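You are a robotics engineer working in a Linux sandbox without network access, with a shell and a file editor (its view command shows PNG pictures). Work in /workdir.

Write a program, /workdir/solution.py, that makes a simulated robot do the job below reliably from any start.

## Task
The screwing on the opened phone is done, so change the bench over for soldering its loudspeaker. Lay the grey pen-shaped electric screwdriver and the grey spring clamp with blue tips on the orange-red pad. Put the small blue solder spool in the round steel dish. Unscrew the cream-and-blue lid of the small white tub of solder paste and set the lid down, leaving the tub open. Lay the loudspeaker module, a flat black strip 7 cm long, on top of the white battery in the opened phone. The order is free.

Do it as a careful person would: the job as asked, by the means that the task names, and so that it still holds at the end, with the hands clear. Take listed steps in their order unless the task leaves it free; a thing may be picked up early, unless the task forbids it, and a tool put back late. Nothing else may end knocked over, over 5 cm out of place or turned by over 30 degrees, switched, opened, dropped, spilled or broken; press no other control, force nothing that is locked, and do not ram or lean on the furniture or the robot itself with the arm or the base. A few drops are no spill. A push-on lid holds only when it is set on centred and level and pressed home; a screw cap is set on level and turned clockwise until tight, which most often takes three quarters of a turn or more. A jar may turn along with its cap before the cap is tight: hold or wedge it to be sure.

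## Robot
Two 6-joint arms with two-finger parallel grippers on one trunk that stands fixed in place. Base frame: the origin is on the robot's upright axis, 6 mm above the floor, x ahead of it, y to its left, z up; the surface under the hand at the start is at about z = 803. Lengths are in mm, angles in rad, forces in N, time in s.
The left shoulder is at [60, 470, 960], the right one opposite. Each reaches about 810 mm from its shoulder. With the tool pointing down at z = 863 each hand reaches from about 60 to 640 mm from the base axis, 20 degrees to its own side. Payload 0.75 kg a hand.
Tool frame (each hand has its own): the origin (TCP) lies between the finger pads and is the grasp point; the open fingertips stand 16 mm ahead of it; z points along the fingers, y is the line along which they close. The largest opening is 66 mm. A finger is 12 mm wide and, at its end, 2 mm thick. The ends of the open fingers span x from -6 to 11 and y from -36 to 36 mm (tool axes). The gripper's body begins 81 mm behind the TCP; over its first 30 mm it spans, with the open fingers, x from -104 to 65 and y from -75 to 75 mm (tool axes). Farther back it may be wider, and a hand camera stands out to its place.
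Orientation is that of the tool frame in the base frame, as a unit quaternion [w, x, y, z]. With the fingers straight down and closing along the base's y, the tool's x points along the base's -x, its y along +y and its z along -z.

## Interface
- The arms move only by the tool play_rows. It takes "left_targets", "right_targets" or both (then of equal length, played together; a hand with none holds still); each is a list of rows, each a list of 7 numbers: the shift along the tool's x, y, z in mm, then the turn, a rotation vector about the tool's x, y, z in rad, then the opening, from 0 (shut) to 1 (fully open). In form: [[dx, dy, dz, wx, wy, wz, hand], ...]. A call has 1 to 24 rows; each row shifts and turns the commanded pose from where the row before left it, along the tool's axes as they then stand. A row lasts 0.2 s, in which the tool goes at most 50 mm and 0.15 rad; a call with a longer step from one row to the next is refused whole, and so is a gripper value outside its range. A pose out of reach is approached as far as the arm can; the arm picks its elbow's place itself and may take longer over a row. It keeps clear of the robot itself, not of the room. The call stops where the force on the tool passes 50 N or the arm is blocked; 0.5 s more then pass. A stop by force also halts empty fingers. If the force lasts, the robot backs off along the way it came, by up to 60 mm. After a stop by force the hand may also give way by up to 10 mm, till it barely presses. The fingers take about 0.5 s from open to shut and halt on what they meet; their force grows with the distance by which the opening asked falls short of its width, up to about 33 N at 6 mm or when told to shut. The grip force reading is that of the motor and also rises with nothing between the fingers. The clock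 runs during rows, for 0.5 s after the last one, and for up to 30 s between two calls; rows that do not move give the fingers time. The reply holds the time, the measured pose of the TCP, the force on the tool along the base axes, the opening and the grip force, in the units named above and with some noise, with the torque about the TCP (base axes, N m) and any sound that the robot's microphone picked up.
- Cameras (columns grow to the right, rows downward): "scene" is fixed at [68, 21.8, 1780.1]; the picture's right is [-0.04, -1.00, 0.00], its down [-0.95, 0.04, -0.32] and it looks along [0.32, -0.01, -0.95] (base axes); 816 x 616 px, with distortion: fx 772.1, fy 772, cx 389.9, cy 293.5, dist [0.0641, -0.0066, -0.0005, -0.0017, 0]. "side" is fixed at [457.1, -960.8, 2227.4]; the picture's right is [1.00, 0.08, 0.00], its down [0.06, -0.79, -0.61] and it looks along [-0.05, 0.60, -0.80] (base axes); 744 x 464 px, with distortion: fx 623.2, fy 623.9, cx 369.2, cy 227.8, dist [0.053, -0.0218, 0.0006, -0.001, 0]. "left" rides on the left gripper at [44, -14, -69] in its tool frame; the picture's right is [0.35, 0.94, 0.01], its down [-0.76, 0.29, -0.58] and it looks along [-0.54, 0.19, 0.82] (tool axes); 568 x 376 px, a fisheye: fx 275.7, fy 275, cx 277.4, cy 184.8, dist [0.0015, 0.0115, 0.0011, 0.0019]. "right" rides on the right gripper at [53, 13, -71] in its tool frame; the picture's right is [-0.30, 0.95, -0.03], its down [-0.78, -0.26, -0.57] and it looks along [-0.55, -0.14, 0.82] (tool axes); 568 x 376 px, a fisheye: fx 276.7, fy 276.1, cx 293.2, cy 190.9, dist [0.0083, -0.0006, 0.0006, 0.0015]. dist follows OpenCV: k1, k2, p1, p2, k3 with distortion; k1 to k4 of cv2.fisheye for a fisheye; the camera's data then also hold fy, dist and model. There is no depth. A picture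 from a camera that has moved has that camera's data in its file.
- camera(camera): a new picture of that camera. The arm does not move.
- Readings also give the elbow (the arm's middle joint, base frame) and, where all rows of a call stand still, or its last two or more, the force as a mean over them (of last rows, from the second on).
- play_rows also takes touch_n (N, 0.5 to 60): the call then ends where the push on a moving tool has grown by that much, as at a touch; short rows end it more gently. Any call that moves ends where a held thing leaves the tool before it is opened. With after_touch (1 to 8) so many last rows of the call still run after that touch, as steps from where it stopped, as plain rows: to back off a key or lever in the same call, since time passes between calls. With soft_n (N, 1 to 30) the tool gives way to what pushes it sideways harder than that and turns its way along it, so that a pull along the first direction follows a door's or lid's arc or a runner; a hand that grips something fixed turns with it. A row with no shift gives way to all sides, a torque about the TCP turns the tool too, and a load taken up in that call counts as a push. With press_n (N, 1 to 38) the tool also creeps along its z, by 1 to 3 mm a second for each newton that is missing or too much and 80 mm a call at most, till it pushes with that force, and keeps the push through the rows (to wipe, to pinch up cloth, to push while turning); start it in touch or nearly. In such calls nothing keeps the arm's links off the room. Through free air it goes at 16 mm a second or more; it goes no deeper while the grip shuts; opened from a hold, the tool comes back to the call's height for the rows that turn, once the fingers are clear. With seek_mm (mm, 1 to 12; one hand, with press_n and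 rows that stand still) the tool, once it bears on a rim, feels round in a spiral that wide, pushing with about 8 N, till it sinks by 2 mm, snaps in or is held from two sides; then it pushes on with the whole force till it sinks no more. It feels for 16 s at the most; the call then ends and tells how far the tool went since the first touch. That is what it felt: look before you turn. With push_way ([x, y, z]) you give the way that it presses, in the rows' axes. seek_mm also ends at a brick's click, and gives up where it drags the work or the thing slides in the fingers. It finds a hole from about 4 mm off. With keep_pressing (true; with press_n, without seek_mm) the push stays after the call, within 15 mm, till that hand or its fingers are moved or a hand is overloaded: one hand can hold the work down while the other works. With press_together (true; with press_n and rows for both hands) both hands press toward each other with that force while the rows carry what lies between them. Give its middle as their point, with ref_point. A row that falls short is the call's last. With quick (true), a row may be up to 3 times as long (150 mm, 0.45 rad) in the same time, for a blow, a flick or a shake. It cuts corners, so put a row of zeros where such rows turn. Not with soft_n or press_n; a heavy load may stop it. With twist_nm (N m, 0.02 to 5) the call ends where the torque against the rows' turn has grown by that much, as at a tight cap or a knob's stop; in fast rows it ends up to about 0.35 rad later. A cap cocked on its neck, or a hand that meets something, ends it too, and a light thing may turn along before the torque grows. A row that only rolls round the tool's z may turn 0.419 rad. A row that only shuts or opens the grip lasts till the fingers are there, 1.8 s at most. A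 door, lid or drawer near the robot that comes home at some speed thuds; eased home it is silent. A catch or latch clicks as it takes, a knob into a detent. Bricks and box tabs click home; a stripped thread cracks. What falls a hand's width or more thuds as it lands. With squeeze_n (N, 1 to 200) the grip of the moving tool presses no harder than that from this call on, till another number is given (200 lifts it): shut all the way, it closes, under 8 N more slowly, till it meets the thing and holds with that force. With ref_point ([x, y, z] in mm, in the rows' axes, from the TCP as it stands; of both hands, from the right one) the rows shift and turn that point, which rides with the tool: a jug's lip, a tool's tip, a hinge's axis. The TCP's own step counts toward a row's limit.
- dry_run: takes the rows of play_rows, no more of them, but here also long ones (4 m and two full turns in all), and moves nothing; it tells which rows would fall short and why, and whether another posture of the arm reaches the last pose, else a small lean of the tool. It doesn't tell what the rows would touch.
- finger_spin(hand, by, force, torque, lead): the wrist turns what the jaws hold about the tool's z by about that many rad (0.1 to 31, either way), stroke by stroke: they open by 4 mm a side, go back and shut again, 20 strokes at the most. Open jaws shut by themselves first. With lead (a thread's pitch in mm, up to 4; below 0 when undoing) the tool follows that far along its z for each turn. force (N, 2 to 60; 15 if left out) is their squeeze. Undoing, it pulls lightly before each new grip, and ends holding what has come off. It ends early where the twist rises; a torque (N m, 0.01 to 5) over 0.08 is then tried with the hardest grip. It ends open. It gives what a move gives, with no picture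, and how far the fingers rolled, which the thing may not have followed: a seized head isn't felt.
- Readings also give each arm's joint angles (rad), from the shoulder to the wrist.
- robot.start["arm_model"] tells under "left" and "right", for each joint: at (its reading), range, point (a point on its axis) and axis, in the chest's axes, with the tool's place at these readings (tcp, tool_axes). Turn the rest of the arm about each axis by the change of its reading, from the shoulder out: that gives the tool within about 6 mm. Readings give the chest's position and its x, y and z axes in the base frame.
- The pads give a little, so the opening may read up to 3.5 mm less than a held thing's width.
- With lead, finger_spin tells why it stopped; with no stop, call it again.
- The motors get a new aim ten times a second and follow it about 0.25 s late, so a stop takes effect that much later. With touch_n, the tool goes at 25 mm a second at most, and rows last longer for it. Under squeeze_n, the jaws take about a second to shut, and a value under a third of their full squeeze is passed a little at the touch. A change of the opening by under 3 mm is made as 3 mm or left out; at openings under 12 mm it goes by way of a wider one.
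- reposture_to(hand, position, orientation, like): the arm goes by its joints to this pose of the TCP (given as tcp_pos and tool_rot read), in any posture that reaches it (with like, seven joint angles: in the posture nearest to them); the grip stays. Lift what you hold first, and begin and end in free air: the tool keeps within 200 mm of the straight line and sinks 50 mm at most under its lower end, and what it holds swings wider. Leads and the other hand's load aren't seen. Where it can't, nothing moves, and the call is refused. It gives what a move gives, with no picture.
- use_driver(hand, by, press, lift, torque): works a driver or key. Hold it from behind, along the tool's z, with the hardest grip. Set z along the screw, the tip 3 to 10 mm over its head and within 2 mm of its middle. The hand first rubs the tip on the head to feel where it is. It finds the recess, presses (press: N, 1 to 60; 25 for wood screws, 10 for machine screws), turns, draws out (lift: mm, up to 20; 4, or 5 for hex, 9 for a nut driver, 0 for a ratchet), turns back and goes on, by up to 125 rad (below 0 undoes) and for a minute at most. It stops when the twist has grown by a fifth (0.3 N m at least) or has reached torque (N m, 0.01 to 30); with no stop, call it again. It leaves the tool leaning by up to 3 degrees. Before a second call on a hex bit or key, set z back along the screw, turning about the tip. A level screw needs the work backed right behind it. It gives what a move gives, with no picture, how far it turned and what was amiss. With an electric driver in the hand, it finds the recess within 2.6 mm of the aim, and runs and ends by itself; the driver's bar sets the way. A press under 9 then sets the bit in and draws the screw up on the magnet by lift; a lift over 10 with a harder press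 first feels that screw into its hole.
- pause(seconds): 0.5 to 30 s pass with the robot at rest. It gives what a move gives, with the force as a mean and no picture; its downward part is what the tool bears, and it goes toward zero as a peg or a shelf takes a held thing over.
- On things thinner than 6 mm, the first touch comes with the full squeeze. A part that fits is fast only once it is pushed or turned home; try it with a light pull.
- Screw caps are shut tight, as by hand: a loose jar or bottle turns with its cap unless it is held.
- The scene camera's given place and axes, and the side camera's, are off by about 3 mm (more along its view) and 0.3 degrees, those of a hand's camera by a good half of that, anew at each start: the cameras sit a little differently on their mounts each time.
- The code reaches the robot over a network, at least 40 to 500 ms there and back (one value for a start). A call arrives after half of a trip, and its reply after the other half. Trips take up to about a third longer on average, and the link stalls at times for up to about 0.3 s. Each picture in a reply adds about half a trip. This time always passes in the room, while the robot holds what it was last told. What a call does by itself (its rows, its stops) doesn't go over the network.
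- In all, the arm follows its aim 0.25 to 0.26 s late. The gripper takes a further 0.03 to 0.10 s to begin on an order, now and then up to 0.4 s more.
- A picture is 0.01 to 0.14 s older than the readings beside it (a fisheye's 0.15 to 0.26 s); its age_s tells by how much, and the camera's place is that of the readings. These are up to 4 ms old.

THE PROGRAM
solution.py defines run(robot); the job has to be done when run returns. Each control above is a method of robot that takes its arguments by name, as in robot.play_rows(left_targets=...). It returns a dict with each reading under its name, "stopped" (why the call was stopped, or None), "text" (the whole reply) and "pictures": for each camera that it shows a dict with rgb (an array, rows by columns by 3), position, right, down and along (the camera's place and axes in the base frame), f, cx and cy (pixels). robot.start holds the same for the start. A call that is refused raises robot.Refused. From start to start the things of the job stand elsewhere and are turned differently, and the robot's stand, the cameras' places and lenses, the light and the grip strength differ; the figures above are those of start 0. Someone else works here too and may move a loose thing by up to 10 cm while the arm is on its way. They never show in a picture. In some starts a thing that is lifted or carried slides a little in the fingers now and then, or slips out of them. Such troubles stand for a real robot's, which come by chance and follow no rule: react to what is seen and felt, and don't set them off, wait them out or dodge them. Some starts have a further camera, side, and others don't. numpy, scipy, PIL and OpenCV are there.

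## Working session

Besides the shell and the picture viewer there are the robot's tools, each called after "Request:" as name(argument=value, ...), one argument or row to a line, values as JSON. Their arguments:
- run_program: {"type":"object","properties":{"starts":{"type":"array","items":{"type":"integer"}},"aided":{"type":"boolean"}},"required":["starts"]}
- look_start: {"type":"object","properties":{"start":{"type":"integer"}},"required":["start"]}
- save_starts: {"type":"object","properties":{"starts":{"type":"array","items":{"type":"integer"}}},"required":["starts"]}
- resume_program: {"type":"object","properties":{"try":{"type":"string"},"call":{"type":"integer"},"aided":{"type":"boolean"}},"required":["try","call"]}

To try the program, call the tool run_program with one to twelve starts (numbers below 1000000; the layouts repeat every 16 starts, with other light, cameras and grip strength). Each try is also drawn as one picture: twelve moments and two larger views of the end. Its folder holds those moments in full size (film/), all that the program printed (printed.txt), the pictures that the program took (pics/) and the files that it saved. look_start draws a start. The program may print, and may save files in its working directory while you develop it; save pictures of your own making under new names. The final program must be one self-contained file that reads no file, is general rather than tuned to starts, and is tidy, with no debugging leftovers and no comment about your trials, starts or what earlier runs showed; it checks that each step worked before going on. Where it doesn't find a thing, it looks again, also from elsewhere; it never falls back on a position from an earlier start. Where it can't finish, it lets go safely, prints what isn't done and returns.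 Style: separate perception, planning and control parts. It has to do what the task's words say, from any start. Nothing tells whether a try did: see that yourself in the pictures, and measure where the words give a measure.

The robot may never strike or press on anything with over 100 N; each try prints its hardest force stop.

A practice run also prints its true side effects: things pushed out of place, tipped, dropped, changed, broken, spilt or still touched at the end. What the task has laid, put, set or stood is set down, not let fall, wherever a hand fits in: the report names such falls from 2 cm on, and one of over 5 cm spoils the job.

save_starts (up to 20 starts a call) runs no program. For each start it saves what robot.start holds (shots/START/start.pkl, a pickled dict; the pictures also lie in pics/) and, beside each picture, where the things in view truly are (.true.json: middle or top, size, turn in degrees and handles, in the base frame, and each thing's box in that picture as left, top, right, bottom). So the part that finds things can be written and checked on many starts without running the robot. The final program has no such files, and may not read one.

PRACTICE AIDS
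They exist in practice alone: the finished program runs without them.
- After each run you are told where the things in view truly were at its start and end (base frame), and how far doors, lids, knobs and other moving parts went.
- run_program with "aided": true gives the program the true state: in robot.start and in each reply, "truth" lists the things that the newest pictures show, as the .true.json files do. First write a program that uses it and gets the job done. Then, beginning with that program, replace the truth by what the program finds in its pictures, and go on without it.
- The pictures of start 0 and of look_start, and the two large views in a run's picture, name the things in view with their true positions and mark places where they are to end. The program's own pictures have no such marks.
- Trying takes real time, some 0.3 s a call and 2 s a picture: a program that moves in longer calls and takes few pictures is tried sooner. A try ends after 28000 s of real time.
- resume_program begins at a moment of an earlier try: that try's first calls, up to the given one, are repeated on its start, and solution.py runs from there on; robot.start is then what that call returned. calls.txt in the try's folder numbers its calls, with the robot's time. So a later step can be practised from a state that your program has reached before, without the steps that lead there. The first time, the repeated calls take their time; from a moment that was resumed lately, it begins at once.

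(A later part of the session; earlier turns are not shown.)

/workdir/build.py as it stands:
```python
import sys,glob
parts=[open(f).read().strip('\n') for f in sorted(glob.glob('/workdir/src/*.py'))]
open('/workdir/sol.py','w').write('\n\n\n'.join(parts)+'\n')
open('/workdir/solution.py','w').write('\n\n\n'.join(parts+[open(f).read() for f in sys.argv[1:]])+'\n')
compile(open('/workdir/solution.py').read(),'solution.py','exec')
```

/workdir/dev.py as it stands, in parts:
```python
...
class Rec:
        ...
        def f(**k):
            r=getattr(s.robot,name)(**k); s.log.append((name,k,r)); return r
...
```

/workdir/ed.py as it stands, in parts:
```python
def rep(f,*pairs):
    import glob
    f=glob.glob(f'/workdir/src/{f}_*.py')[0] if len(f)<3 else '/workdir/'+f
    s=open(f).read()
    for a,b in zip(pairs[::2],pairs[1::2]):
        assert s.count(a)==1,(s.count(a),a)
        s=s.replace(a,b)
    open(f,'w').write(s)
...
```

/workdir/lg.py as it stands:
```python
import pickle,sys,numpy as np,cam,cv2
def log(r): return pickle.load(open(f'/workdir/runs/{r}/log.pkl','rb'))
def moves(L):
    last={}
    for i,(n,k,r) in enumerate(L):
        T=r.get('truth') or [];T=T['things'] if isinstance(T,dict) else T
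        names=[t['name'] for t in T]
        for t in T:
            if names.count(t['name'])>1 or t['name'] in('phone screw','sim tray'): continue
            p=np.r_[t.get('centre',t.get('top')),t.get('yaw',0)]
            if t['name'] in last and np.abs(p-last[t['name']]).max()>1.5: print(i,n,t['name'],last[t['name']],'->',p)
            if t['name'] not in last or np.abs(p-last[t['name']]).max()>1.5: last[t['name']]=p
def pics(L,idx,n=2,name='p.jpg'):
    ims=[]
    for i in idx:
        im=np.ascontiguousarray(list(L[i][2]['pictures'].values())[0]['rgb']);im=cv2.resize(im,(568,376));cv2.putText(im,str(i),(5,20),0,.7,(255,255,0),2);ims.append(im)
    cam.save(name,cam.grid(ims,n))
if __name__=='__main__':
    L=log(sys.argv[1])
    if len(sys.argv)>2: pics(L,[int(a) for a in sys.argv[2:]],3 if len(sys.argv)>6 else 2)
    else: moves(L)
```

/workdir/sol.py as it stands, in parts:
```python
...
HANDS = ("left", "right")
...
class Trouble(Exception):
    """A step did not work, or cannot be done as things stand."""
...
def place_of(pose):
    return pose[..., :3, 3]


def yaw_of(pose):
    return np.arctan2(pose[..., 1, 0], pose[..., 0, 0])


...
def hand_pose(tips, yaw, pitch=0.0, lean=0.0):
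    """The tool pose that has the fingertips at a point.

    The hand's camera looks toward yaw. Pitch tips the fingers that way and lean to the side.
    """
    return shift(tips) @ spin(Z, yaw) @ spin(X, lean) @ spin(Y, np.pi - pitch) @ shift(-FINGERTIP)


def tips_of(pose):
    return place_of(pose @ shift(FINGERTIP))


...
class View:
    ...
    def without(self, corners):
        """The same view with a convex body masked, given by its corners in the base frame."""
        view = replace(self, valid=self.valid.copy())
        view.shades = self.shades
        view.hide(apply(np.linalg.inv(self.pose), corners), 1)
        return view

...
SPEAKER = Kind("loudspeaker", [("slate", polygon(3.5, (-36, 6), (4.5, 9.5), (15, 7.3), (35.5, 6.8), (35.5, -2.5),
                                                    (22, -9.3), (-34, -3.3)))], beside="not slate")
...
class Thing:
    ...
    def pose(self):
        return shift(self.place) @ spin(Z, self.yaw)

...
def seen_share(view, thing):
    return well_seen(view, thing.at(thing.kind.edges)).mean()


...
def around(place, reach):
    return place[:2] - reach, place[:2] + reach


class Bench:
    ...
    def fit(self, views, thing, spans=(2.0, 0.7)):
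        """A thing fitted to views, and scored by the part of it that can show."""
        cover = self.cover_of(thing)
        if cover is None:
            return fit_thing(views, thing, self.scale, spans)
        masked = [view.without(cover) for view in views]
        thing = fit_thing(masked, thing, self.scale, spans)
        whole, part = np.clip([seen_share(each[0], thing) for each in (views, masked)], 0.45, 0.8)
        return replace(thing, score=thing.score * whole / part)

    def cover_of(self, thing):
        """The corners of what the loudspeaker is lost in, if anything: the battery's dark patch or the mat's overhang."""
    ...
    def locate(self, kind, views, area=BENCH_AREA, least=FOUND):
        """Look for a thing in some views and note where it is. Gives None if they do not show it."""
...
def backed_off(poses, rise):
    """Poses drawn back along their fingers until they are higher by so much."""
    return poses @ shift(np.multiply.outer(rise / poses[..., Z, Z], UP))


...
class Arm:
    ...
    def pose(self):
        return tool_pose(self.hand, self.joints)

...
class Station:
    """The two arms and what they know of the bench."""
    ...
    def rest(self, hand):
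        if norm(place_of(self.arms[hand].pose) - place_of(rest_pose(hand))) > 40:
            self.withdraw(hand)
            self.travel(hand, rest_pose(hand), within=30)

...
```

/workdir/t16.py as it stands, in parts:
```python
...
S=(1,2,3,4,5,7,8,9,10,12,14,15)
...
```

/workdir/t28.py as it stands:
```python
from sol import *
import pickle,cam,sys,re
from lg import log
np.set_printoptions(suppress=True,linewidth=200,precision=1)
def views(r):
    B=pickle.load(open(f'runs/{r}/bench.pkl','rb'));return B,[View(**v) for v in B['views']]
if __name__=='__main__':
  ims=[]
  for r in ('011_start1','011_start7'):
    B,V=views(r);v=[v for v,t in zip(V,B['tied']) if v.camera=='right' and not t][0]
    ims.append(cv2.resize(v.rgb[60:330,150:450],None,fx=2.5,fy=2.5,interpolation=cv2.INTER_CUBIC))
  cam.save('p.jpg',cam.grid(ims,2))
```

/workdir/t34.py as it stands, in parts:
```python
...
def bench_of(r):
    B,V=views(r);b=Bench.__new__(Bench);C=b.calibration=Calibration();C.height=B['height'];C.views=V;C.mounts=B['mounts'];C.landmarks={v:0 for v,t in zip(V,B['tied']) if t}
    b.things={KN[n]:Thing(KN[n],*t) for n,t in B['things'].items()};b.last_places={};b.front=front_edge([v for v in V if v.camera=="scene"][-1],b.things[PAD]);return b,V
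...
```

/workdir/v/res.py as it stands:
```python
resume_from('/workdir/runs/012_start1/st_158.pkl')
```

```bash
cd /workdir && cat t39.py; echo ------; cat t38.py; echo ------; cat exp1.py; echo -----; cat dev.py; echo ----; cat mk.sh; echo ----; cat ed.py
```

```text
from t34 import *
ims=[]
for r,p,ii in (('018_start27',[401,43,720],(27,28)),('012_start1',[319,100,778],(26,27))):
    b,V=bench_of(r);b.things.pop(SPEAKER,0);s=b.locate(SPEAKER,[V[ii[0]]],around(np.array(p),130),.2)
    for i in ii:
        v=V[i].without(b.cover_of(s));g=s.at(level_grid((-35,-60),(35,60),3,.25)[...,[1,0,2]]*[1,-1,1]);px=v.project(g);im=sample(v.rgb,px).copy();m=sample(v.valid,px);im[(cv2.dilate(m,None)>m)]=(255,255,0);ims.append(im)
        print(seen_share(v,s),score_in(v,s))
cam.save('p.jpg',cam.grid(ims,2))
------
from t34 import *
for r,p,i0 in (('018_start27',[401,43,720],25),('012_start1',[319,100,778],25)):
    b,V=bench_of(r);o=''
    for i,v in list(enumerate(V))[i0:i0+14]:
        b.things.pop(SPEAKER,0);s=b.locate(SPEAKER,[v],around(np.array(p),130),.2)
        o+=f' {i}{v.camera[:2]}:'+(f'{s.score:.2f}{np.round(s.place).astype(int)}{np.degrees(s.yaw):.0f}' if s else '-')
    print(o)
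------
def trials(S,TR):
    B=S.bench;plan=S.approach(SPEAKER,battery_goals);arm=S.arms[plan.hand];t=plan.thing
    def tr():
        T=things_of(S.link.readings)['loudspeaker module'];return np.r_[T['centre'],T['yaw'],T['tilt']]
    t0=tr();print('truth',t0,'believed',t.place,np.degrees(t.yaw))
    for spot,yaw,pitch,h,F in TR:
        a=tr();th=replace(t,place=t.place+(a-t0)[:3]*[1,1,0],yaw=t.yaw+np.radians((a-t0)[3]));p=np.radians(pitch)
        G=th.pose@hand_pose([spot*t.scale,0,h+4.8*abs(np.sin(p))],np.radians(yaw),p);L=backed_off(G,12)
        arm.open_to(26);S.travel(plan.hand,L,None,[SPEAKER],2);arm.move([G],6,6)
        def st(n):
            R=np.linalg.inv(th.pose)@arm.pose;print('  ',n,tips_of(R)-4.8*abs(np.sin(p))*UP,'lean',round(np.degrees(R[2,1]),1),'w',arm.width,arm.read('grip_force'),'d',tr()-a)
        print(spot,yaw,pitch,h,F);st('down')
        with suppress(Trouble): arm.grip(17*t.scale,F,'x')
        st('shut')
        if arm.width<5: return
        arm.go([shift(8*UP)@G],3);S.link.pause(2);st('up');arm.go([G],3);arm.open_to(26);arm.go([L],5)
def _run(robot): trials(Station(robot),TR)
TR=[(-20,179,0,-3,12),(-16,179,-4,-3,12),(-14,179,-8,-3,12),(-14,179,-12,-3,12),(10,175,-20,-3,12),(-14,179,-16,-3,12)]
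-----
"""Change a phone-repair bench over from screwing to soldering.

The parts, in order: geometry, perception, planning, control and the job.
Lengths are in mm and angles in rad. Poses are 4 x 4 matrices in the base frame.
"""
import itertools
from contextlib import suppress
from dataclasses import dataclass, replace
from functools import cached_property, partial

import cv2
import numpy as np
from scipy import ndimage, sparse
from scipy.optimize import least_squares, minimize
from scipy.sparse.csgraph import dijkstra
from scipy.spatial.transform import Rotation

HANDS = ("left", "right")
SIDE = {"left": 1, "right": -1}


class Trouble(Exception):
    """A step did not work, or cannot be done as things stand."""


class NoWay(Trouble):
    """An arm has no free way to a pose."""


class NoRoom(Trouble):
    """No hand fits in where it would have to take a thing or to set it down."""


# =============================================================================
# Geometry: poses and the arms' kinematics
# =============================================================================

X, Y, Z = 0, 1, 2
UP = np.array([0.0, 0.0, 1.0])
UPPER_ARM = np.array([59.55, 0.0, 300.0])
FOREARM = 300.0
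WRIST_TO_TCP = 199.7
FULL_OPENING = 66.0
FINGERTIP = np.array([2.5, 0.0, 16.0])  # midway between the fingers' ends, in tool axes
FINGER_HALF_WIDTH = 6.0
# Inside the joints' ranges, and away from a straight elbow and a straight wrist.
JOINT_LOW = np.array([-2.9, -1.7, 0.40, -2.85, 0.28, -2.88])
JOINT_HIGH = np.array([2.9, 1.16, 3.0, 2.85, 2.1, 2.88])


def spin(axis, angle):
    """Poses that turn about a coordinate axis."""
    angle = np.asarray(angle, float)
    pose = np.zeros(angle.shape + (4, 4))
    i, j = (axis + 1) % 3, (axis + 2) % 3
    pose[..., axis, axis] = pose[..., 3, 3] = 1
    pose[..., i, i] = pose[..., j, j] = np.cos(angle)
    pose[..., j, i], pose[..., i, j] = np.sin(angle), -np.sin(angle)
    return pose


def shift(offset):
    """Poses that only shift."""
    offset = np.asarray(offset, float)
    pose = np.tile(np.eye(4), offset.shape[:-1] + (1, 1))
    pose[..., :3, 3] = offset
    return pose


def turned_about(places, yaws):
    """Poses at each of some places with each of some headings."""
    return (shift(places)[:, None] @ spin(Z, yaws)).reshape(-1, 4, 4)


def from_step(step):
    """Poses from six numbers: a shift and a rotation vector."""
    step = np.asarray(step, float)
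    pose = shift(step[..., :3])
    pose[..., :3, :3] = Rotation.from_rotvec(step[..., 3:]).as_matrix()
    return pose


def step_between(first, second):
    """The shift and rotation vector, in the first pose's axes, that lead to the second."""
    pose = np.linalg.inv(first) @ second
    return np.concatenate([place_of(pose), Rotation.from_matrix(pose[..., :3, :3]).as_rotvec()], -1)


def place_of(pose):
    return pose[..., :3, 3]


def yaw_of(pose):
    return np.arctan2(pose[..., 1, 0], pose[..., 0, 0])


def apply(pose, points):
    """Points given in one pose's axes, in the frame of that pose."""
    return np.asarray(points, float) @ pose[:3, :3].T + place_of(pose)


def norm(vectors):
    return np.linalg.norm(vectors, axis=-1)


def hand_pose(tips, yaw, pitch=0.0, lean=0.0):
    """The tool pose that has the fingertips at a point.

    The hand's camera looks toward yaw. Pitch tips the fingers that way and lean to the side.
    """
    return shift(tips) @ spin(Z, yaw) @ spin(X, lean) @ spin(Y, np.pi - pitch) @ shift(-FINGERTIP)


def tips_of(pose):
    return place_of(pose @ shift(FINGERTIP))


def shoulder_of(hand):
    return np.array([60.0, 470.0 * SIDE[hand], 960.0])


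def arm_frames(hand, joints):
    """The forearm's and the wrist link's frames (at the wrist, x outward) and the tool pose."""
    waist, shoulder, elbow, twist, bend, roll = np.moveaxis(np.asarray(joints, float), -1, 0)
    way = -SIDE[hand]
    forearm = (shift(shoulder_of(hand)) @ spin(Z, way * waist) @ spin(Y, shoulder) @ shift(UPPER_ARM)
               @ spin(Y, elbow - np.pi / 2) @ shift([FOREARM, 0, 0]) @ spin(X, way * twist))
    wrist = forearm @ spin(Y, bend)
    return forearm, wrist, wrist @ spin(X, way * roll) @ (shift([WRIST_TO_TCP, 0, 0]) @ spin(Y, np.pi / 2))


def tool_pose(hand, joints):
    return arm_frames(hand, joints)[2]


def joints_for(hand, pose):
    """Joint angles for tool poses. A pose out of reach gives a straight elbow."""
    way = -SIDE[hand]
    wrist = place_of(pose) - WRIST_TO_TCP * pose[..., :3, Z] - shoulder_of(hand)
    heading = np.arctan2(wrist[..., Y], wrist[..., X])
    rise = np.arctan2(wrist[..., Z], norm(wrist[..., :2]))
    span, upper = norm(wrist), norm(UPPER_ARM)
    upper_rise = rise + np.arccos(np.clip((upper**2 + span**2 - FOREARM**2) / (2 * upper * span), -1, 1))
    fore_rise = rise - np.arccos(np.clip((FOREARM**2 + span**2 - upper**2) / (2 * FOREARM * span), -1, 1))
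    shoulder = np.arctan2(UPPER_ARM[Z], UPPER_ARM[X]) - upper_rise
    rest = spin(Y, fore_rise) @ spin(Z, -heading) @ pose @ spin(Y, -np.pi / 2)
    return np.stack([way * heading, shoulder, np.pi / 2 - fore_rise - shoulder,
                     way * np.arctan2(rest[..., 1, 0], -rest[..., 2, 0]),
                     np.arccos(np.clip(rest[..., 0, 0], -1, 1)),
                     way * np.arctan2(rest[..., 0, 1], rest[..., 0, 2])], -1)


def within_range(joints):
    return np.all((joints > JOINT_LOW) & (joints < JOINT_HIGH), -1)


# =============================================================================
# Perception: pictures and their geometry
# =============================================================================

# Corners of one finger in tool axes, with y counted outward from its pad.
FINGER_CORNERS = np.array([(7.8, 0.5, 16), (-2.1, 0.5, 16), (7.8, 2.3, 16), (-2.1, 2.3, 16),
                           (20.5, 7.1, -45), (-24.7, 7.1, -45), (20.5, 27.8, -45), (-24.7, 27.8, -45),
                           (20.5, 7.1, -70), (-24.7, 7.1, -70)])
# Stretches of its outline as the hand's camera sees it: two corners, and shares of the way between them.
FINGER_OUTLINE = ((6, 2, 0.45, 0.95), (0, 1, 0.25, 0.75), (1, 5, 0.05, 0.55))
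FISHEYE_FIELD = 1.02


def finger_corners(opening):
    return [(FINGER_CORNERS + [0, opening / 2, 0]) * [1, side, 1] for side in (1, -1)]


@dataclass(eq=False)
class View:
    """One picture. The camera's pose has x to the picture's right, y down and z along the view."""
    camera: str
    rgb: np.ndarray
    lens: dict
    given: np.ndarray  # the camera's pose as it was reported
    pose: np.ndarray  # and as it is best known
    valid: np.ndarray  # 1 where the picture shows the bench and nothing in front of it
    joints: np.ndarray = None  # as read, if the camera rides on a hand
    opening: float = 0.0

    @classmethod
    def of(cls, camera, picture, joints=None, opening=0.0):
        pose = shift(picture["position"])
        left, _, right = np.linalg.svd(np.transpose([picture[axis] for axis in ("right", "down", "along")]))
        pose[:3, :3] = left @ right
        lens = {"fisheye": picture.get("model") == "fisheye",
                "focal": np.array([picture["f"], picture.get("fy", picture["f"])]),
                "centre": np.array([picture["cx"], picture["cy"]]),
                "dist": np.r_[picture.get("dist", []), np.zeros(5)][:5]}
        rgb = np.ascontiguousarray(picture["rgb"], np.uint8)
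        off_axis = norm((np.indices(rgb.shape[1::-1]).T - lens["centre"]) / lens["focal"])
        valid = np.ascontiguousarray(off_axis < (FISHEYE_FIELD if lens["fisheye"] else np.inf), np.uint8)
        return cls(camera, rgb, lens, pose, pose, valid, joints, opening)

    def pixels_of(self, local):
        """Pixels of points given in the camera's axes."""
        k1, k2, k3, k4, k5 = self.lens["dist"]
        if self.lens["fisheye"]:
            across = np.hypot(local[..., X], local[..., Y]) + 1e-9
            angle = np.arctan2(across, local[..., Z])
            square = np.minimum(angle**2, 1.5)
            bent = angle * (1 + square * (k1 + square * (k2 + square * (k3 + square * k4))))
            plane = local[..., :2] * (bent / across)[..., None]
        else:
            x, y = np.moveaxis(local[..., :2] / np.maximum(local[..., Z:], 1), -1, 0)
            square = np.minimum(x * x + y * y, 2)
            gain = 1 + square * (k1 + square * (k2 + square * k5))
            plane = np.stack([x * gain + 2 * k3 * x * y + k4 * (square + 2 * x * x),
                              y * gain + 2 * k4 * x * y + k3 * (square + 2 * y * y)], -1)
        return plane * self.lens["focal"] + self.lens["centre"]

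    def project(self, points):
        return self.pixels_of((points - place_of(self.pose)) @ self.pose[:3, :3])

    def pixel_size(self, point):
        return norm(point - place_of(self.pose)) / self.lens["focal"][0]

    def hide(self, corners, border=None):
        """Mask what a convex body covers, given by its corners in the camera's axes."""
        edges = np.linspace(corners[:, None], corners[None], 7).reshape(-1, 3)
        hull = cv2.convexHull(np.clip(self.pixels_of(edges), -3000, 3000).astype(np.int32))
        cv2.fillConvexPoly(self.valid, hull, 0)
        cv2.polylines(self.valid, [hull], True, 0, border or (12 if self.lens["fisheye"] else 3))

    def without(self, corners):
        """The same view with a convex body masked, given by its corners in the base frame."""
        view = replace(self, valid=self.valid.copy())
        view.shades = self.shades
        view.hide(apply(np.linalg.inv(self.pose), corners), 1)
        return view

    def hide_balls(self, centres, radii):
        for pixel, radius in zip(self.project(centres), radii / self.pixel_size(centres)):
            cv2.circle(self.valid, np.clip(pixel, -3000, 3000).astype(int), int(radius) + 2, 0, -1)

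    def blur_for(self, grid):
        """The blur, in pixels, that keeps a level grid's samples from missing anything."""
        return 0.4 * norm(grid[0, 1] - grid[0, 0]) / self.pixel_size(grid[::8, ::8]).min()

    @cached_property
    def shades(self):
        """Lightness, redness and blueness as logarithms, without the camera's colour cast."""
        red, green, blue = np.moveaxis(np.log(blurred(self.rgb, 0.6) + 8), -1, 0)
        shades = np.stack([(red + green + blue) / 3, red - green, blue - green], -1)
        pale = shades[(shades[..., 0] > 4.9) & (self.rgb.max(-1) < 252) & (norm(shades[..., 1:]) < 0.25)]
        if len(pale) > 200:
            shades[..., 1:] -= np.median(pale[pale[:, 0] >= np.median(pale[:, 0]), 1:], 0)
        return shades


def blurred(image, width):
    return cv2.GaussianBlur(image.astype(np.float32), (0, 0), width)


def sample(image, pixels):
    """An image's values at an array of pixels; zero outside it."""
    if not pixels.size:
        return np.zeros(pixels.shape[:-1] + image.shape[2:], image.dtype)
    grid = pixels.astype(np.float32).reshape(-1, pixels.shape[-2], 2)
    return cv2.remap(image, grid, None, cv2.INTER_LINEAR).reshape(pixels.shape[:-1] + image.shape[2:])


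def level_grid(low, high, height, cell):
    """Points of a level rectangle, indexed by x and then y."""
    xs, ys = np.meshgrid(np.arange(low[X], high[X], cell), np.arange(low[Y], high[Y], cell), indexing="ij")
    return np.stack([xs, ys, np.full_like(xs, height)], -1)


# =============================================================================
# Perception: where the cameras and hands truly are, from landmarks on the bench
# =============================================================================

BENCH_AREA = ((190.0, -560.0), (780.0, 560.0))
TINY = 1e-5  # the step for numerical slopes
USUAL_RELIEF = 8.0  # how high things stand on the bench, on average
PATCH = 10  # half the width of a landmark's patch, in cells
# The likely size of each unknown error.
ARM_ERRORS = np.array([0.015, 0.015, 0.015, 0.05, 0.05, 0.05,  # the joints' offsets
                       0.01, 0.01, 0.01, 0.01,  # their sag under the arm's weight
                       0.4, 0.4, 0.4, 0.003, 0.003, 0.003])  # the camera's mount
FIXED_CAMERA_ERRORS = np.array([2.5, 2.5, 5, 0.004, 0.004, 0.004])
SINGLE_VIEW_ERRORS = np.array([0.4, 0.4, 0.4, 0.002, 0.002, 0.002])


def well_seen(view, points):
    """Which points a view shows from not too flat an angle."""
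    rays = place_of(view.pose) - points
    return (sample(view.valid, view.project(points)) > 0) & (rays[..., Z] > 0.55 * norm(rays))


def landmarks_of(view, height):
    """Points of a level, spread evenly over a view's picture."""
    grid = level_grid(*BENCH_AREA, height, 3.0)
    points = grid[well_seen(view, grid)]
    if not len(points):
        return points
    squares = view.project(points) / 14
    order = np.argsort(norm(squares - np.round(squares)))
    return points[order][np.unique(np.round(squares[order]), axis=0, return_index=True)[1]]
< truncated lines 341-1938 >
...hing_at(arm.pose).place
            with suppress(Trouble):
                arm.go([shift((self.bench.ground(plan.thing.kind, place) - place[Z]) * UP) @ arm.pose], 4)
        if hand in self.carried:
            self.let_go(hand)
        elif arm.order == 0:
            arm.let_go(8)
        self.withdraw(hand)

    def review(self):
        """With both hands clear, see whether things still lie where they were left."""
        view = self.look_from_above()
        for kind, thing in list(self.bench.things.items()):
            if kind not in (PAD, MICROSCOPE) and seen_share(view, thing) > 0.9:
                if self.bench.locate(kind, [view], around(thing.place, 14), 0.25):
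                    self.bench.note(thing)
                else:
                    with suppress(Trouble):
                        self.search(kind)


# =============================================================================
# The job
# =============================================================================

THREAD_LEAD = 0.4  # mm for each rad
LID_CLEAR = 14.0  # so far along the tub's axis a lid or the fingers are clear of its rim
PULL = 8.0  # so far the hand tries to lift the lid after a stroke
MOST_TURNS = 4
ROUNDS, ATTEMPTS = 2, 3


class TubOpener:
    """Opens the tub in the air, because on the bench there is no room for a second hand to hold it."""

    def __init__(self, station):
        self.station, (self.left, self.right) = station, station.arms.values()
        station.look_from_above()
        self.plan = station.approach(TUB, tub_goals, ["left"])
        bodies = [self.left.body, self.right.body]
        self.handover = plan_handover(station.bench, bodies, self.plan.thing)
        self.lid_plan = plan_lid(station.bench, bodies, self.plan, self.handover)
        self.body_width = self.plan.thing.scale * GRIPS[OPEN_TUB].width
        self.holder_pose = self.standby = None  # the right hand's, as it shut and before it came down

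    @property
    def held(self):
        """The handover as it stands now that the right hand has the tub."""
        return self.handover.moved(self.holder_pose, self.right.pose)

    def run(self):
        station = self.station
        self.plan = station.take(self.plan)
        station.carry(self.plan, self.handover.lid_pose())
        self.handover = self.handover.moved(self.handover.lid_pose(), self.left.pose)
        try:
            self.hand_over()
            self.unscrew()
            self.set_lid_down()
        finally:
            self.hand_back()
        station.carry(self.plan, self.plan.over)
        station.set_down(self.plan)
        station.confirm(OPEN_TUB, "left")

    def hand_over(self):
        """Take the tub's body in the right hand."""
        station = self.station
        self.standby = nearest_free(station.space("right"), self.handover.body_pose(70), 90)
        if self.standby is None:
            raise NoWay("the right hand has no way to the tub")
        self.right.open_to(self.body_width + 17)
        station.travel("right", self.standby)
        station.travel("right", self.handover.body_pose(35), 2, [TUB], 2)
        station.check_hold(self.plan)
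        self.handover = self.handover.moved(self.handover.lid_pose(), self.left.pose)
        view = station.view_from("right")
        station.bench.calibration.enter(view)
        seen = shift(tub_offset(view, self.handover.frame, self.handover.scale))
        self.right.move([seen @ self.handover.body_pose(back) for back in (22, 0)], 5, 1.5)
        self.right.grip(self.body_width, 200, "tub")
        self.handover = self.handover.moved(self.handover.lid_pose(), self.left.pose)
        self.holder_pose = self.right.pose

    def unscrew(self):
        """Turn the lid stroke by stroke, and try it with a light pull after each, until it comes off."""
        first, last = self.handover.stroke
        yaws, yaw = np.linspace(first, last, int((last - first) / 0.1) + 2), HOLDING_YAW
        for turned in np.arange(0, MOST_TURNS * 2 * np.pi, last - first):
            rises = THREAD_LEAD * (min(turned, np.pi) + yaws - first)
            self.left.let_go(8)
            self.left.move([self.held.lid_pose(each, rises[0] + PULL) for each in (yaw, first)], 3, 2)
            self.left.move([self.held.lid_pose(first, rises[0])], 3, 2)
            self.left.grip(self.plan.width, 200, "lid")
            turning = self.held.moved(self.held.lid_pose(first, rises[0]), shift(self.left.trim) @ self.left.pose)
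            self.left.follow(joints_for("left", turning.lid_pose(yaws, rises)[1:]))
            seated, yaw = self.lid_height(), last
            self.left.go([turning.lid_pose(last, rises[-1] + PULL)], 2)
            if not (self.right.holds(self.body_width) and self.left.holds(self.plan.width)):
                raise Trouble("the tub slipped while its lid was turned")
            if self.lid_height() > seated + 0.4 * PULL:
                return
        raise Trouble("the lid does not come off")

    def lid_height(self):
        return (np.linalg.inv(self.held.frame) @ self.left.pose)[Z, 3]

    def set_lid_down(self):
        station, tub = self.station, self.plan.thing
        deeper = shift(tub.scale * (GRIPS[TUB].height - GRIPS[OPEN_TUB].height) * UP)
        self.plan = replace(self.plan.as_gripped(self.plan.grasp @ deeper), thing=replace(tub, kind=OPEN_TUB))
        del station.bench.things[TUB]
        station.note_hold(self.lid_plan)
        self.left.move([self.held.lid_pose(self.handover.stroke[1], LID_CLEAR)], 3, 3)
        station.carry(self.lid_plan, self.lid_plan.over)
        station.set_down(self.lid_plan)
        if not station.recognise(LID, station.look("left")):
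            del station.bench.things[LID]

    def hand_back(self):
        """Take the tub in the left hand again, open or not, and draw the right hand away."""
        station, kind = self.station, self.plan.thing.kind
        if kind is OPEN_TUB:
            station.free("left")
        if self.holder_pose is not None and self.right.holds(self.body_width) and not self.left.holds(self.plan.width):
            self.left.open_to(self.plan.width + 12)
            if kind is TUB:
                self.left.go([self.left.pose @ shift(-PULL * UP)], 3)
            station.travel("left", self.held.lid_pose(rise=LID_CLEAR), 2, [TUB], 2)
            self.left.move([self.held.lid_pose(rise=self.handover.scale * (GRIPS[kind].height - GRIPS[TUB].height))], 4, 2)
            self.left.grip(self.plan.width, GRIPS[kind].force, kind.name)
        station.note_hold(self.plan)
        if self.standby is not None:
            self.right.open_to(self.body_width + 17)
            if norm(place_of(self.right.pose) - place_of(self.handover.body_pose())) < 25:
                self.right.move([self.right.pose @ shift(-35 * UP)], 6, 4)
            station.travel("right", self.standby, 2, [TUB])
            station.travel("right", rest_pose("right"), within=30)


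def open_tub(station):
    """Unscrew the lid if it is still on; else stand tub and lid down properly if one of them has slipped."""
    if not {LID, OPEN_TUB} & {*station.bench.things, *station.placed}:
        TubOpener(station).run()
    for kind, goals_for in ((OPEN_TUB, tub_goals), (LID, lid_goals)):
        if kind not in station.placed:
            station.transfer(kind, goals_for)
        elif kind not in station.bench.things:
            station.search(kind)


def is_tub_open(station):
    return {LID, OPEN_TUB} <= station.placed & {*station.bench.things}


@dataclass
class Step:
    words: str
    do: callable
    is_done: callable


def laying(words, kind, goals_for, is_there):
    def is_done(station):
        things = station.bench.things
        return (kind in station.placed and kind in things and (GRIPS[kind].support or PAD) in things
                and is_there(station.bench, things[kind]))
    return Step(words, lambda station: station.transfer(kind, goals_for), is_done)


STEPS = (laying("put the solder spool in the dish", SPOOL, dish_goals, is_in_dish),
         laying("lay the screwdriver on the pad", DRIVER, pad_goals, is_on_pad),
         laying("lay the clamp on the pad", CLAMP, pad_goals, is_on_pad),
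         Step("open the tub and set its lid down", open_tub, is_tub_open),
         laying("lay the loudspeaker on the battery", SPEAKER, battery_goals, is_on_battery))


def work_through(station, step):
    for _ in range(ATTEMPTS):
        if step.is_done(station):
            return
        try:
            step.do(station)
        except Trouble as trouble:
            print(f"Trying to {step.words}: {trouble}.")
            for hand in HANDS:
                station.free(hand)


def run(robot):
    station = None
    try:
        station = Station(robot)
        station.survey()
        for _ in range(ROUNDS):
            for step in STEPS:
                work_through(station, step)
            station.review()
            if all(step.is_done(station) for step in STEPS):
                break
    except Trouble as trouble:
        print(f"Cannot go on: {trouble}.")
        for hand in HANDS if station else ():
            with suppress(Trouble):
                station.free(hand)
    undone = [step.words for step in STEPS if not (station and step.is_done(station))]
    print(f"Not done: {'; '.join(undone)}." if undone else "The bench is changed over.")


import pickle, time, traceback
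np.set_printoptions(suppress=True, linewidth=200, precision=1)
class Rec:
    def __init__(s, robot):
        s.robot=robot; s.start=robot.start; s.Refused=robot.Refused; s.log=[('start',{},robot.start)]
    def __getattr__(s, name):
        def f(**k):
            r=getattr(s.robot,name)(**k); s.log.append((name,k,r)); return r
        return f
    def dump(s): pickle.dump(s.log,open('log.pkl','wb'))
def things_of(r):
    T=r['truth']; T=T['things'] if isinstance(T,dict) else T
    return {t['name']:t for t in T}



def traced(cls,*names):
    for n in names:
        def wrap(f,n=n):
            def g(self,*a,**k):
                t=time.process_time();r=f(self,*a,**k);TRACE(self,n,a,k,r,time.process_time()-t);return r
            return g
        setattr(cls,n,wrap(getattr(cls,n)))
OUT=open('trace.txt','w')
def P(*a): print(len(REC.log)-1,*a,file=OUT,flush=True)
def TRACE(self,n,a,k,r,t):
    if n=='move': m=step_between(a[0][-1],self.pose);P(' move',self.hand[0],len(a[0]),tips_of(self.pose),'miss',tips_of(self.pose)-tips_of(a[0][-1]),round(np.degrees(norm(m[3:])),1),'F',self.read('force'),'w',self.width)
    elif n=='grip': P(' grip',a,self.width,self.read('grip_force'),tips_of(self.pose))
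    elif n=='locate': P(' locate',a[0].name,[v.camera[0] for v in a[1]][:3],r and (r.place,round(np.degrees(r.yaw)),round(float(r.scale),3),round(float(r.score),2)),f'{t:.1f}s')
    elif n=='add': P(' add',r.camera,self.calibration.agreeing[-1:],'h',round(self.height,1),self.calibration.errors[r]*[1,1,1,1e3,1e3,1e3],f'{t:.1f}s')
    elif n=='approach': L=np.linalg.inv(r.thing.pose)@r.grasp;P('approach',a[0].name,r.hand,'cost',round(r.cost),tips_of(L),'yaw',round(np.degrees(yaw_of(L))),'pitch',round(np.degrees(np.arccos(-L[2,2]))),'goal',r.thing_at(r.release).place)
    else: P(n,*(getattr(x,'name','') for x in a))
traced(Arm,'move','grip');traced(Bench,'locate','add');traced(Station,'approach','take','set_down','transfer','search','survey')
def dump_bench(S):
    C=S.bench.calibration
    pickle.dump(dict(views=[dict(camera=v.camera,rgb=v.rgb,lens=v.lens,given=v.given,pose=v.pose,valid=v.valid,joints=v.joints,opening=v.opening) for v in C.views],tied=[v in C.landmarks for v in C.views],height=C.height,mounts=C.mounts,errors={k:e for k,e in C.errors.items() if isinstance(k,str)},things={k.name:(t.place,t.yaw,t.scale) for k,t in S.bench.things.items()}),open('bench.pkl','wb'))



FOL=[];_f=Arm.follow
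def follow(s,way):
    a=dict(h=s.hand,i=len(REC.log),q0=s.read_joints(),way=s.calibration.read_joints(s.hand,way),w=s.order);_f(s,way);FOL.append(dict(a,q1=s.read_joints()))
Arm.follow=follow
_lh=TubOpener.lid_height
def lh(s): P(' rel',tips_of(np.linalg.inv(s.held.frame)@s.left.pose),s.left.width,s.right.width);return _lh(s)
TubOpener.lid_height=lh
_ho=TubOpener.hand_over
def ho(s):
    H=s.handover;P('HO',place_of(H.frame),np.degrees([yaw_of(H.frame),np.arccos(H.frame[2,2]),*H.stroke]));_ho(s);P('holder',tips_of(np.linalg.inv(s.held.frame)@s.right.pose))
TubOpener.hand_over=ho
_to=tub_offset
def tub_offset(v,F,s): o=_to(v,F,s);P('offset',o@F[:3,:3]);return o
_go=Arm.go
def go(s,route,stride):
    _go(s,route,stride);P('  go',s.hand[0],tips_of(s.pose)-tips_of(route[-1]))
Arm.go=go
_si=Station.__init__;ST=[]
def si(s,r): ST.append(s);_si(s,r)
Station.__init__=si
_ti=Trouble.__init__
def ti(s,*a): P('TROUBLE',*a);_ti(s,*a)
Trouble.__init__=ti
_run=run
def run(robot):
    global REC
    REC=robot=Rec(robot)
    try: _run(robot)
    finally:
        robot.dump();pickle.dump(FOL,open('follow.pkl','wb'));dump_bench(ST[0])



class _Pk(pickle.Pickler):
    def persistent_id(s,o):
        if isinstance(o,Kind): return ('K',[k for k,v in globals().items() if v is o][0])
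        if isinstance(o,Rec): return ('R',0)
        if isinstance(o,type) and globals().get(o.__name__) is o and o.__module__==Kind.__module__: return ('K',o.__name__)
class _Un(pickle.Unpickler):
    def persistent_load(s,p): return globals()[p[1]] if p[0]=='K' else globals().get('REC')
View.__getstate__=lambda s:{k:v for k,v in s.__dict__.items() if k!='shades'}
SNAPPED=set()
def snap(S):
    n=len(REC.log)-1
    if n not in SNAPPED and len(SNAPPED)<9:
        SNAPPED.add(n)
        with open(f'st_{n}.pkl','wb') as f: _Pk(f).dump(S.__dict__)
def unsnap(path):
    S=Station.__new__(Station);S.__dict__=_Un(open(path,'rb')).load();S.__dict__.setdefault("within_grasp",{});S.bench.__dict__.setdefault("front",front_edge([v for v in S.bench.views if v.camera=="scene"][0],S.bench.things[PAD]));return S
_wt=work_through
def work_through(S,step):
    if not step.is_done(S): snap(S);P('STEP',step.words)
    _wt(S,step)
def resume_from(path):
    def init(s,r): ST.append(s);s.__dict__=unsnap(path).__dict__
    Station.__init__=init;Station.survey=lambda s:None

----
# mk.sh : dev build;  mk.sh RUN CALL [extra.py] : dev build that resumes from runs/RUN/st_CALL.pkl
cd /workdir
if [ -n "$1" ]; then echo "resume_from('/workdir/runs/$1/st_$2.pkl')" > v/res.py; R=v/res.py; fi
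python3 build.py dev_rec.py dev_trace.py dev_a.py dev_snap.py $R $3 && cp solution.py dev.py
----
def rep(f,*pairs):
    import glob
    f=glob.glob(f'/workdir/src/{f}_*.py')[0] if len(f)<3 else '/workdir/'+f
    s=open(f).read()
    for a,b in zip(pairs[::2],pairs[1::2]):
        assert s.count(a)==1,(s.count(a),a)
        s=s.replace(a,b)
    open(f,'w').write(s)
def cut(f,a,b,new):
    import glob
    f=glob.glob(f'/workdir/src/{f}_*.py')[0];s=open(f).read();assert s.count(a)==1,a;i=s.index(a);j=s.index(b,i) if b else len(s);open(f,'w').write(s[:i]+new+s[j:])
```

```bash
cd /workdir && export OMP_NUM_THREADS=1 OPENBLAS_NUM_THREADS=1 && cat t34.py && python3 - <<'E'
from ed import *
rep('dd','''        whole, part = np.clip([seen_share(each[0], thing) for each in (views, masked)], 0.45, 0.8)
        return replace(thing, score=thing.score * whole / part)''','''        return replace(thing, score=thing.score * 0.8 / np.clip(seen_share(masked[0], thing), 0.5, 0.8))''')
E
python3 build.py && time python3 t38.py
```

```text
from t28 import *
KN={k.name:k for k in (PAD,MICROSCOPE,*LOOSE_THINGS,LID,OPEN_TUB)}
def bench_of(r):
    B,V=views(r);b=Bench.__new__(Bench);C=b.calibration=Calibration();C.height=B['height'];C.views=V;C.mounts=B['mounts'];C.landmarks={v:0 for v,t in zip(V,B['tied']) if t}
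    b.things={KN[n]:Thing(KN[n],*t) for n,t in B['things'].items()};b.last_places={};b.front=front_edge([v for v in V if v.camera=="scene"][-1],b.things[PAD]);return b,V
if __name__=='__main__':
  for r,p,y in (('012_start7',[327.6,20,718],104),('012_start15',[275.4,-9.8,760],102)):
    b,V=bench_of(r);o=''
    for i,v in enumerate(V[:42]):
        t=b.things[SPEAKER]=Thing(SPEAKER,np.array(p)+[1.5,-1,0],np.radians(y+2),b.scale)
        if seen_share(v,t)>.7: s=b.locate(SPEAKER,[v],around(t.place,14),.1);o+=f' {i}{v.camera[:2]}:{s.score if s else 0:.2f}'
    print(o)
 25le:0.20[499 156 719]187 26le:0.83[402  43 720]0 27le:0.80[430  22 719]342 28sc:0.26[496 155 719]179 29sc:0.26[497 155 719]180 30le:- 31le:- 32le:- 33le:- 34le:- 35ri:- 36ri:0.27[408 -86 728]101 37ri:- 38ri:-
 25le:0.81[320  99 779]357 26le:0.69[355 103 778]15 27sc:0.21[276  72 787]190 28le:0.33[332  96 778]25 29le:- 30le:0.22[282  73 788]188 31le:- 32le:- 33le:- 34le:- 35le:- 36le:0.23[332  99 778]16 37le:- 38ri:0.20[276  72 788]189
real	0m18.220s
user	0m18.100s
sys	0m0.108s
```

```bash
cd /workdir && export OMP_NUM_THREADS=1 OPENBLAS_NUM_THREADS=1 && cat > t40.py <<'E'
from t34 import *
b,V=bench_of('018_start27');b.things.pop(SPEAKER,0);s=b.locate(SPEAKER,[V[27]],around(np.array([401,43,720]),130),.2)
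ims=[]
for i in range(27,min(len(V),42)):
    v=V[i];f=b.fit([v],s)
    print(i,v.camera,round(seen_share(v,s),2),round(seen_share(v.without(b.cover_of(s)),s),2),round(f.score,2),np.round(f.place),np.round(place_of(v.pose)))
E
python3 t40.py; python3 lg.py 018_start27 | tail -8; grep -n "TROUBLE\|search\|STEP" runs/018_start27/trace.txt | tail -12
```

```text
27 left 0.5 0.49 0.78 [430.  22. 719.] [401.  62. 861.]
28 scene 1.0 0.56 0.61 [431.  22. 719.] [ 124.  -89. 1650.]
29 scene 1.0 0.56 0.59 [431.  22. 719.] [ 124.  -89. 1650.]
30 left 1.0 0.62 0.55 [431.  22. 719.] [230.  -2. 911.]
31 left 0.37 0.18 0.13 [430.  22. 719.] [344. -38. 889.]
32 left 0.0 0.0 0.0 [431.  23. 719.] [283. 178. 961.]
33 left 1.0 0.54 0.72 [430.  22. 719.] [350. 262. 911.]
34 left 0.0 0.0 0.0 [431.  23. 719.] [343.  95. 886.]
35 right 1.0 0.6 0.62 [428.  22. 719.] [229.  21. 913.]
36 right 0.44 0.38 0.46 [430.  22. 719.] [320. -31. 889.]
37 right 0.0 0.0 0.0 [431.  23. 719.] [ 291. -157.  960.]
38 right 0.0 0.0 0.0 [431.  23. 719.] [ 356. -154.  901.]
39 right 1.0 0.5 0.54 [431.  22. 719.] [ 521. -177.  911.]
40 scene 1.0 0.56 0.54 [429.  22. 719.] [ 124.  -89. 1650.]
41 left 1.0 0.61 0.53 [430.  22. 719.] [232.  -0. 912.]
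147 play_rows tub lid [447. 290. 755. 155.] -> [449. 291. 757. 154.]
148 play_rows tub lid [449. 291. 757. 154.] -> [449. 292. 722. 154.]
149 play_rows tub lid [449. 292. 722. 154.] -> [449. 292. 719. 154.]
167 play_rows solder paste tub [367.  96. 761. -56.] -> [376. 149. 743. -90.]
168 play_rows solder paste tub [376. 149. 743. -90.] -> [378. 146. 728. -90.]
169 play_rows solder paste tub [378. 146. 728. -90.] -> [378. 146. 726. -90.]
182 play_rows loudspeaker module [399.  40. 720.   1.] -> [400.  39. 720.   3.]
183 play_rows loudspeaker module [400.  39. 720.   3.] -> [429.  20. 720. -17.]
75:59 STEP lay the screwdriver on the pad
101:78 STEP lay the clamp on the pad
124:96 STEP open the tub and set its lid down
212:173 STEP lay the loudspeaker on the battery
222:183 TROUBLE the left hand missed the loudspeaker
229:190 TROUBLE no hand has room to move the loudspeaker
230:190 TROUBLE no hand has room to move the loudspeaker
291:229 TROUBLE the loudspeaker was not found
294:229 STEP lay the loudspeaker on the battery
344:265 TROUBLE the loudspeaker was not found
394:301 TROUBLE the loudspeaker was not found
444:337 TROUBLE the loudspeaker was not found
```

```bash
cd /workdir && export OMP_NUM_THREADS=1 OPENBLAS_NUM_THREADS=1 && cat mock.py && time python3 mock.py 2>&1 | tail -30
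```

```text
# ideal robot + fake perception: exercises planning and the job's logic offline
from t16 import *
import sol,traceback,io,contextlib
class Mock:
    Refused=KeyError
    def __init__(s): s.T={h:rest_pose(h) for h in HANDS};s.w={h:66. for h in HANDS};s.n=s.rows=0;s.obj=0;s.start=s.read()
    def read(s):
        r=dict(text='',stopped=None,pictures={h:dict(position=[0,0,0]) for h in HANDS})
        for h in HANDS: r.update({h+'_tcp_pos':place_of(s.T[h]),h+'_joint angles':np.insert(joints_for(h,s.T[h]),2,0),h+'_force':np.zeros(3),h+'_gripper_width':s.w[h]})
        return r
    def pause(s,**k): return s.read()
    def camera(s,camera): return dict(pictures={camera:None})
def station(B):
    R=Mock();S=Station.__new__(Station);S.link=Link(R);S.bench=B;S.carried={};S.placed=set();S.within_grasp={};C=Calibration()
    S.arms={h:Arm(S.link,h,C) for h in HANDS};S.worst={}
    for h,a in S.arms.items():
        a.camera=apply(B.calibration.mounts[h],[0,0,0])-9*UP
        def follow(way,a=a):
            a.aim=way[-1];R.T[a.hand]=tool_pose(a.hand,way[-1]);R.n+=1;R.rows+=len(way);S.link.readings=R.read()
            g=S.space(a.hand,None).gaps(way).min(0)
            for k,v in (('trunk',g[0]),('scope',g[1:10].min())): S.worst[k]=min(S.worst.get(k,99),round(v))
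        def open_to(w,a=a,**k): a.order=w/66;R.w[a.hand]=w or R.obj;S.link.readings=R.read()
        def grip(w,f,n,a=a): R.obj=w-2;a.open_to(0)
        a.follow,a.open_to,a.grip,a.view_of=follow,open_to,grip,lambda p:None
    S.look=lambda h:None;S.recognise=lambda k,v:B.things[k];B.calibration.enter=lambda v:None
    sol.tub_offset=lambda *a:np.zeros(3);S.view_from=lambda h:None
    tk=S.take
    def take(p):
        L=np.linalg.inv(p.thing.pose)@p.grasp;S.worst['last']=(p.hand,round(tips_of(L)[0]),round(np.degrees(yaw_of(L))),round(np.degrees(np.arcsin(L[0,2]))),round(p.cost));return tk(p)
    S.take=take
    return S,R
def job(s):
    B=load(s);S,R=station(B);o=f'{s}:'
    for st in STEPS:
        t=time.time()
        try: st.do(S);o+=f' {st.is_done(S)} {time.time()-t:.0f}s'
        except Trouble as e: o+=f' [{e} '+' '.join(f'{f.name}:{f.lineno}' for f in traceback.extract_tb(e.__traceback__)[2:])+']';[S.free(h) for h in HANDS]
    [S.rest(h) for h in HANDS];print(o,R.n,R.rows,S.worst,flush=True)
if __name__=='__main__':
    from multiprocessing import Pool
    with Pool(2) as P: P.map(job,[int(a) if a.isdigit() else a for a in sys.argv[1:]] or S)
    plan = self.approach(kind, goals_for)
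  File "/workdir/sol.py", line 1794, in approach
    thing = bench.things.get(kind) or self.search(kind)
                                      ~~~~~~~~~~~^^^^^^
  File "/workdir/sol.py", line 1760, in search
    views = [self.look_from_above()]
             ~~~~~~~~~~~~~~~~~~~~^^
  File "/workdir/sol.py", line 1720, in look_from_above
    return self.bench.add(self.scene_view())
                          ~~~~~~~~~~~~~~~^^
  File "/workdir/sol.py", line 1711, in scene_view
    view = View.of("scene", self.link.picture("scene"))
  File "/workdir/sol.py", line 188, in of
    pose = shift(picture["position"])
                 ~~~~~~~^^^^^^^^^^^^
TypeError: 'NoneType' object is not subscriptable
"""

The above exception was the direct cause of the following exception:

Traceback (most recent call last):
  File "/workdir/mock.py", line 41, in <module>
    with Pool(2) as P: P.map(job,[int(a) if a.isdigit() else a for a in sys.argv[1:]] or S)
                       ~~~~~^^^^^^^^^^^^^^^^^^^^^^^^^^^^^^^^^^^^^^^^^^^^^^^^^^^^^^^^^^^^^^^
TypeError: 'NoneType' object is not subscriptable
real	0m8.487s
user	0m14.629s
sys	0m0.509s
```

```bash
cd /workdir && export OMP_NUM_THREADS=1 OPENBLAS_NUM_THREADS=1 && python3 - <<'E'
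from ed import *
rep('mock.py','''    tk=S.take
''','''    S.look_from_above=lambda:[S.rest(h) for h in HANDS if S.arms[h].load is None]
    def search(k): raise Trouble('search '+k.name)
    S.search=search
    tk=S.take
''')
E
cat t16.py; time python3 mock.py 2>&1 | tail -30
```

```text
from t11 import *
cv2.setNumThreads(1)
def bench_of(s):
    V=views(s);H=[v for v in V if v.camera in HANDS]
    B=Bench(Calibration(),[v for v in V if v.camera=='scene'][1],H[:2])
    for v in H[2:]: B.add(v)
    v=[v for v in V if v.camera=='scene'][1];v.valid[:]=1;B.find_fixtures(v);o=''
    for k,n in((PHONE,'phone battery'),(DISH,'parts dish'),(SPOOL,'solder spool'),(TUB,'solder paste tub'),(DRIVER,'electric screwdriver'),(CLAMP,'spring clamp'),(SPEAKER,'loudspeaker module')):
        t0=time.time();t=B.locate(k,B.views[-1:]+B.views[:-1],least=.4);T=cam.truth(s)[n]
        o+=f" {k.name[:5]} {t.score:.2f} {norm((t.place-T.get('centre',T.get('top')))[:2]):.0f} {time.time()-t0:.0f}s" if t else f' {k.name} NONE'
    p=B.things[MICROSCOPE].at([20,-9,0])-cam.truth(s)['red test probe']['centre']
    print(s,o,p[:2])
    B.last_places={};B.things={k.name:(t.place,t.yaw,t.scale) for k,t in B.things.items()};pickle.dump(B,open(f'v/bench{s}.pkl','wb'))
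KINDS={k.name:k for k in list(globals().values()) if isinstance(k,Kind)}
def load(s):
    B=pickle.load(open(f'v/bench{s}.pkl','rb'));B.things={KINDS[n]:Thing(KINDS[n],*a) for n,a in B.things.items()};B.last_places={k:t.place for k,t in B.things.items()};B.front=front_edge([v for v in B.views if v.camera=="scene"][0],B.things[PAD]);return B
S=(1,2,3,4,5,7,8,9,10,12,14,15)
if __name__=='__main__':
    from multiprocessing import Pool
    with Pool(2) as P: P.map(bench_of,S)
3: True 0s True 2s [search clamp transfer:1880 approach:1794 search:28] True 3s True 1s 49 591 {'trunk': 71, 'scope': 11, 'last': ('left', -14, -1, 4, 70)}
1: True 0s True 2s [search clamp transfer:1880 approach:1794 search:28] True 1s True 3s 49 563 {'trunk': 13, 'scope': 12, 'last': ('left', -27, -1, 4, 88)}
4: True 0s True 1s [search clamp transfer:1880 approach:1794 search:28] True 1s True 1s 50 561 {'trunk': 73, 'scope': 12, 'last': ('right', -18, -1, 4, 62)}
2: True 0s True 3s [search clamp transfer:1880 approach:1794 search:28] True 2s True 1s 50 587 {'trunk': 14, 'scope': 8, 'last': ('right', -26, -1, 2, 154)}
8: True 1s True 1s [search clamp transfer:1880 approach:1794 search:28] True 1s True 1s 49 549 {'trunk': 24, 'scope': 11, 'last': ('left', -14, -1, 4, 90)}
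5: True 1s True 3s [search clamp transfer:1880 approach:1794 search:28] True 1s True 6s 49 559 {'trunk': 42, 'scope': 11, 'last': ('left', -23, -1, 4, 81)}
7: True 1s True 4s [search clamp transfer:1880 approach:1794 search:28] True 3s True 1s 49 569 {'trunk': 15, 'scope': 8, 'last': ('left', -16, 9, 4, 144)}
9: True 1s True 2s [search clamp transfer:1880 approach:1794 search:28] True 2s True 6s 49 619 {'trunk': 22, 'scope': 11, 'last': ('left', -25, -1, 4, 132)}
10: True 0s True 1s [search clamp transfer:1880 approach:1794 search:28] True 2s True 1s 49 579 {'trunk': 80, 'scope': 11, 'last': ('left', -14, -1, 4, 75)}
14: True 0s True 1s [search clamp transfer:1880 approach:1794 search:28] True 1s True 2s 49 558 {'trunk': 15, 'scope': 11, 'last': ('left', -21, -1, 4, 98)}
12: True 1s True 1s [search clamp transfer:1880 approach:1794 search:28] True 1s True 1s 50 546 {'trunk': 78, 'scope': 12, 'last': ('right', -22, -1, 4, 77)}
15: True 0s True 1s [search clamp transfer:1880 approach:1794 search:28] True 9s True 1s 49 606 {'trunk': 17, 'scope': 9, 'last': ('left', -13, -1, 4, 104)}
real	0m53.829s
user	1m34.442s
sys	0m2.284s
```

```bash
cd /workdir && export OMP_NUM_THREADS=1 OPENBLAS_NUM_THREADS=1 && python3 - <<'E'
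from ed import *
rep('t16.py','KINDS={k.name:k for','KINDS={k.name:k.usual for')
E
time python3 mock.py 1 2 7 15 2>&1 | tail -30; ls runs/018_start27/ runs/012_start1
cat > exp2.py <<'E'
# the first speaker grip is pitched, to squeeze the speaker out
_tk=Station.take;DONE=[]
def tk(S,plan):
    if plan.thing.kind is SPEAKER and not DONE:
        DONE.append(1);L=np.linalg.inv(plan.thing.pose)@plan.grasp;y=yaw_of(L)+np.pi;p=np.radians(PITCH)*np.sign(np.cos(y))
        G=plan.thing.pose@hand_pose([tips_of(L)[0],0,-1.5],y,p);plan=replace(plan,grasp=G,lifted=backed_off(G,18))
    return _tk(S,plan)
Station.take=tk
PITCH=18
E
```

```text
2: True 0s True 3s True 2s True 2s True 1s 57 650 {'trunk': 14, 'scope': 8, 'last': ('right', -26, -1, 2, 154)}
1: True 0s True 2s True 2s True 2s True 3s 56 654 {'trunk': 13, 'scope': 12, 'last': ('left', -27, -1, 4, 88)}
7: True 1s True 4s True 3s True 3s True 1s 56 658 {'trunk': 15, 'scope': 8, 'last': ('left', -16, 9, 4, 144)}
15: True 0s True 1s True 2s True 9s True 0s 56 692 {'trunk': 17, 'scope': 9, 'last': ('left', -13, -1, 4, 104)}
runs/012_start1:
bench.pkl
calls.txt
film
film.png
follow.pkl
log.pkl
pics
printed.txt
solution.py
st_158.pkl
st_40.pkl
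st_58.pkl
st_75.pkl
st_94.pkl
trace.txt

runs/018_start27/:
bench.pkl
calls.txt
film
film.png
follow.pkl
log.pkl
pics
printed.txt
solution.py
st_173.pkl
st_229.pkl
st_40.pkl
st_59.pkl
st_78.pkl
st_96.pkl
trace.txt
real	0m27.879s
user	0m47.242s
sys	0m1.201s
```

```bash
cd /workdir && sh mk.sh 018_start27 173 exp2.py && echo ok
```

```text
ok
```

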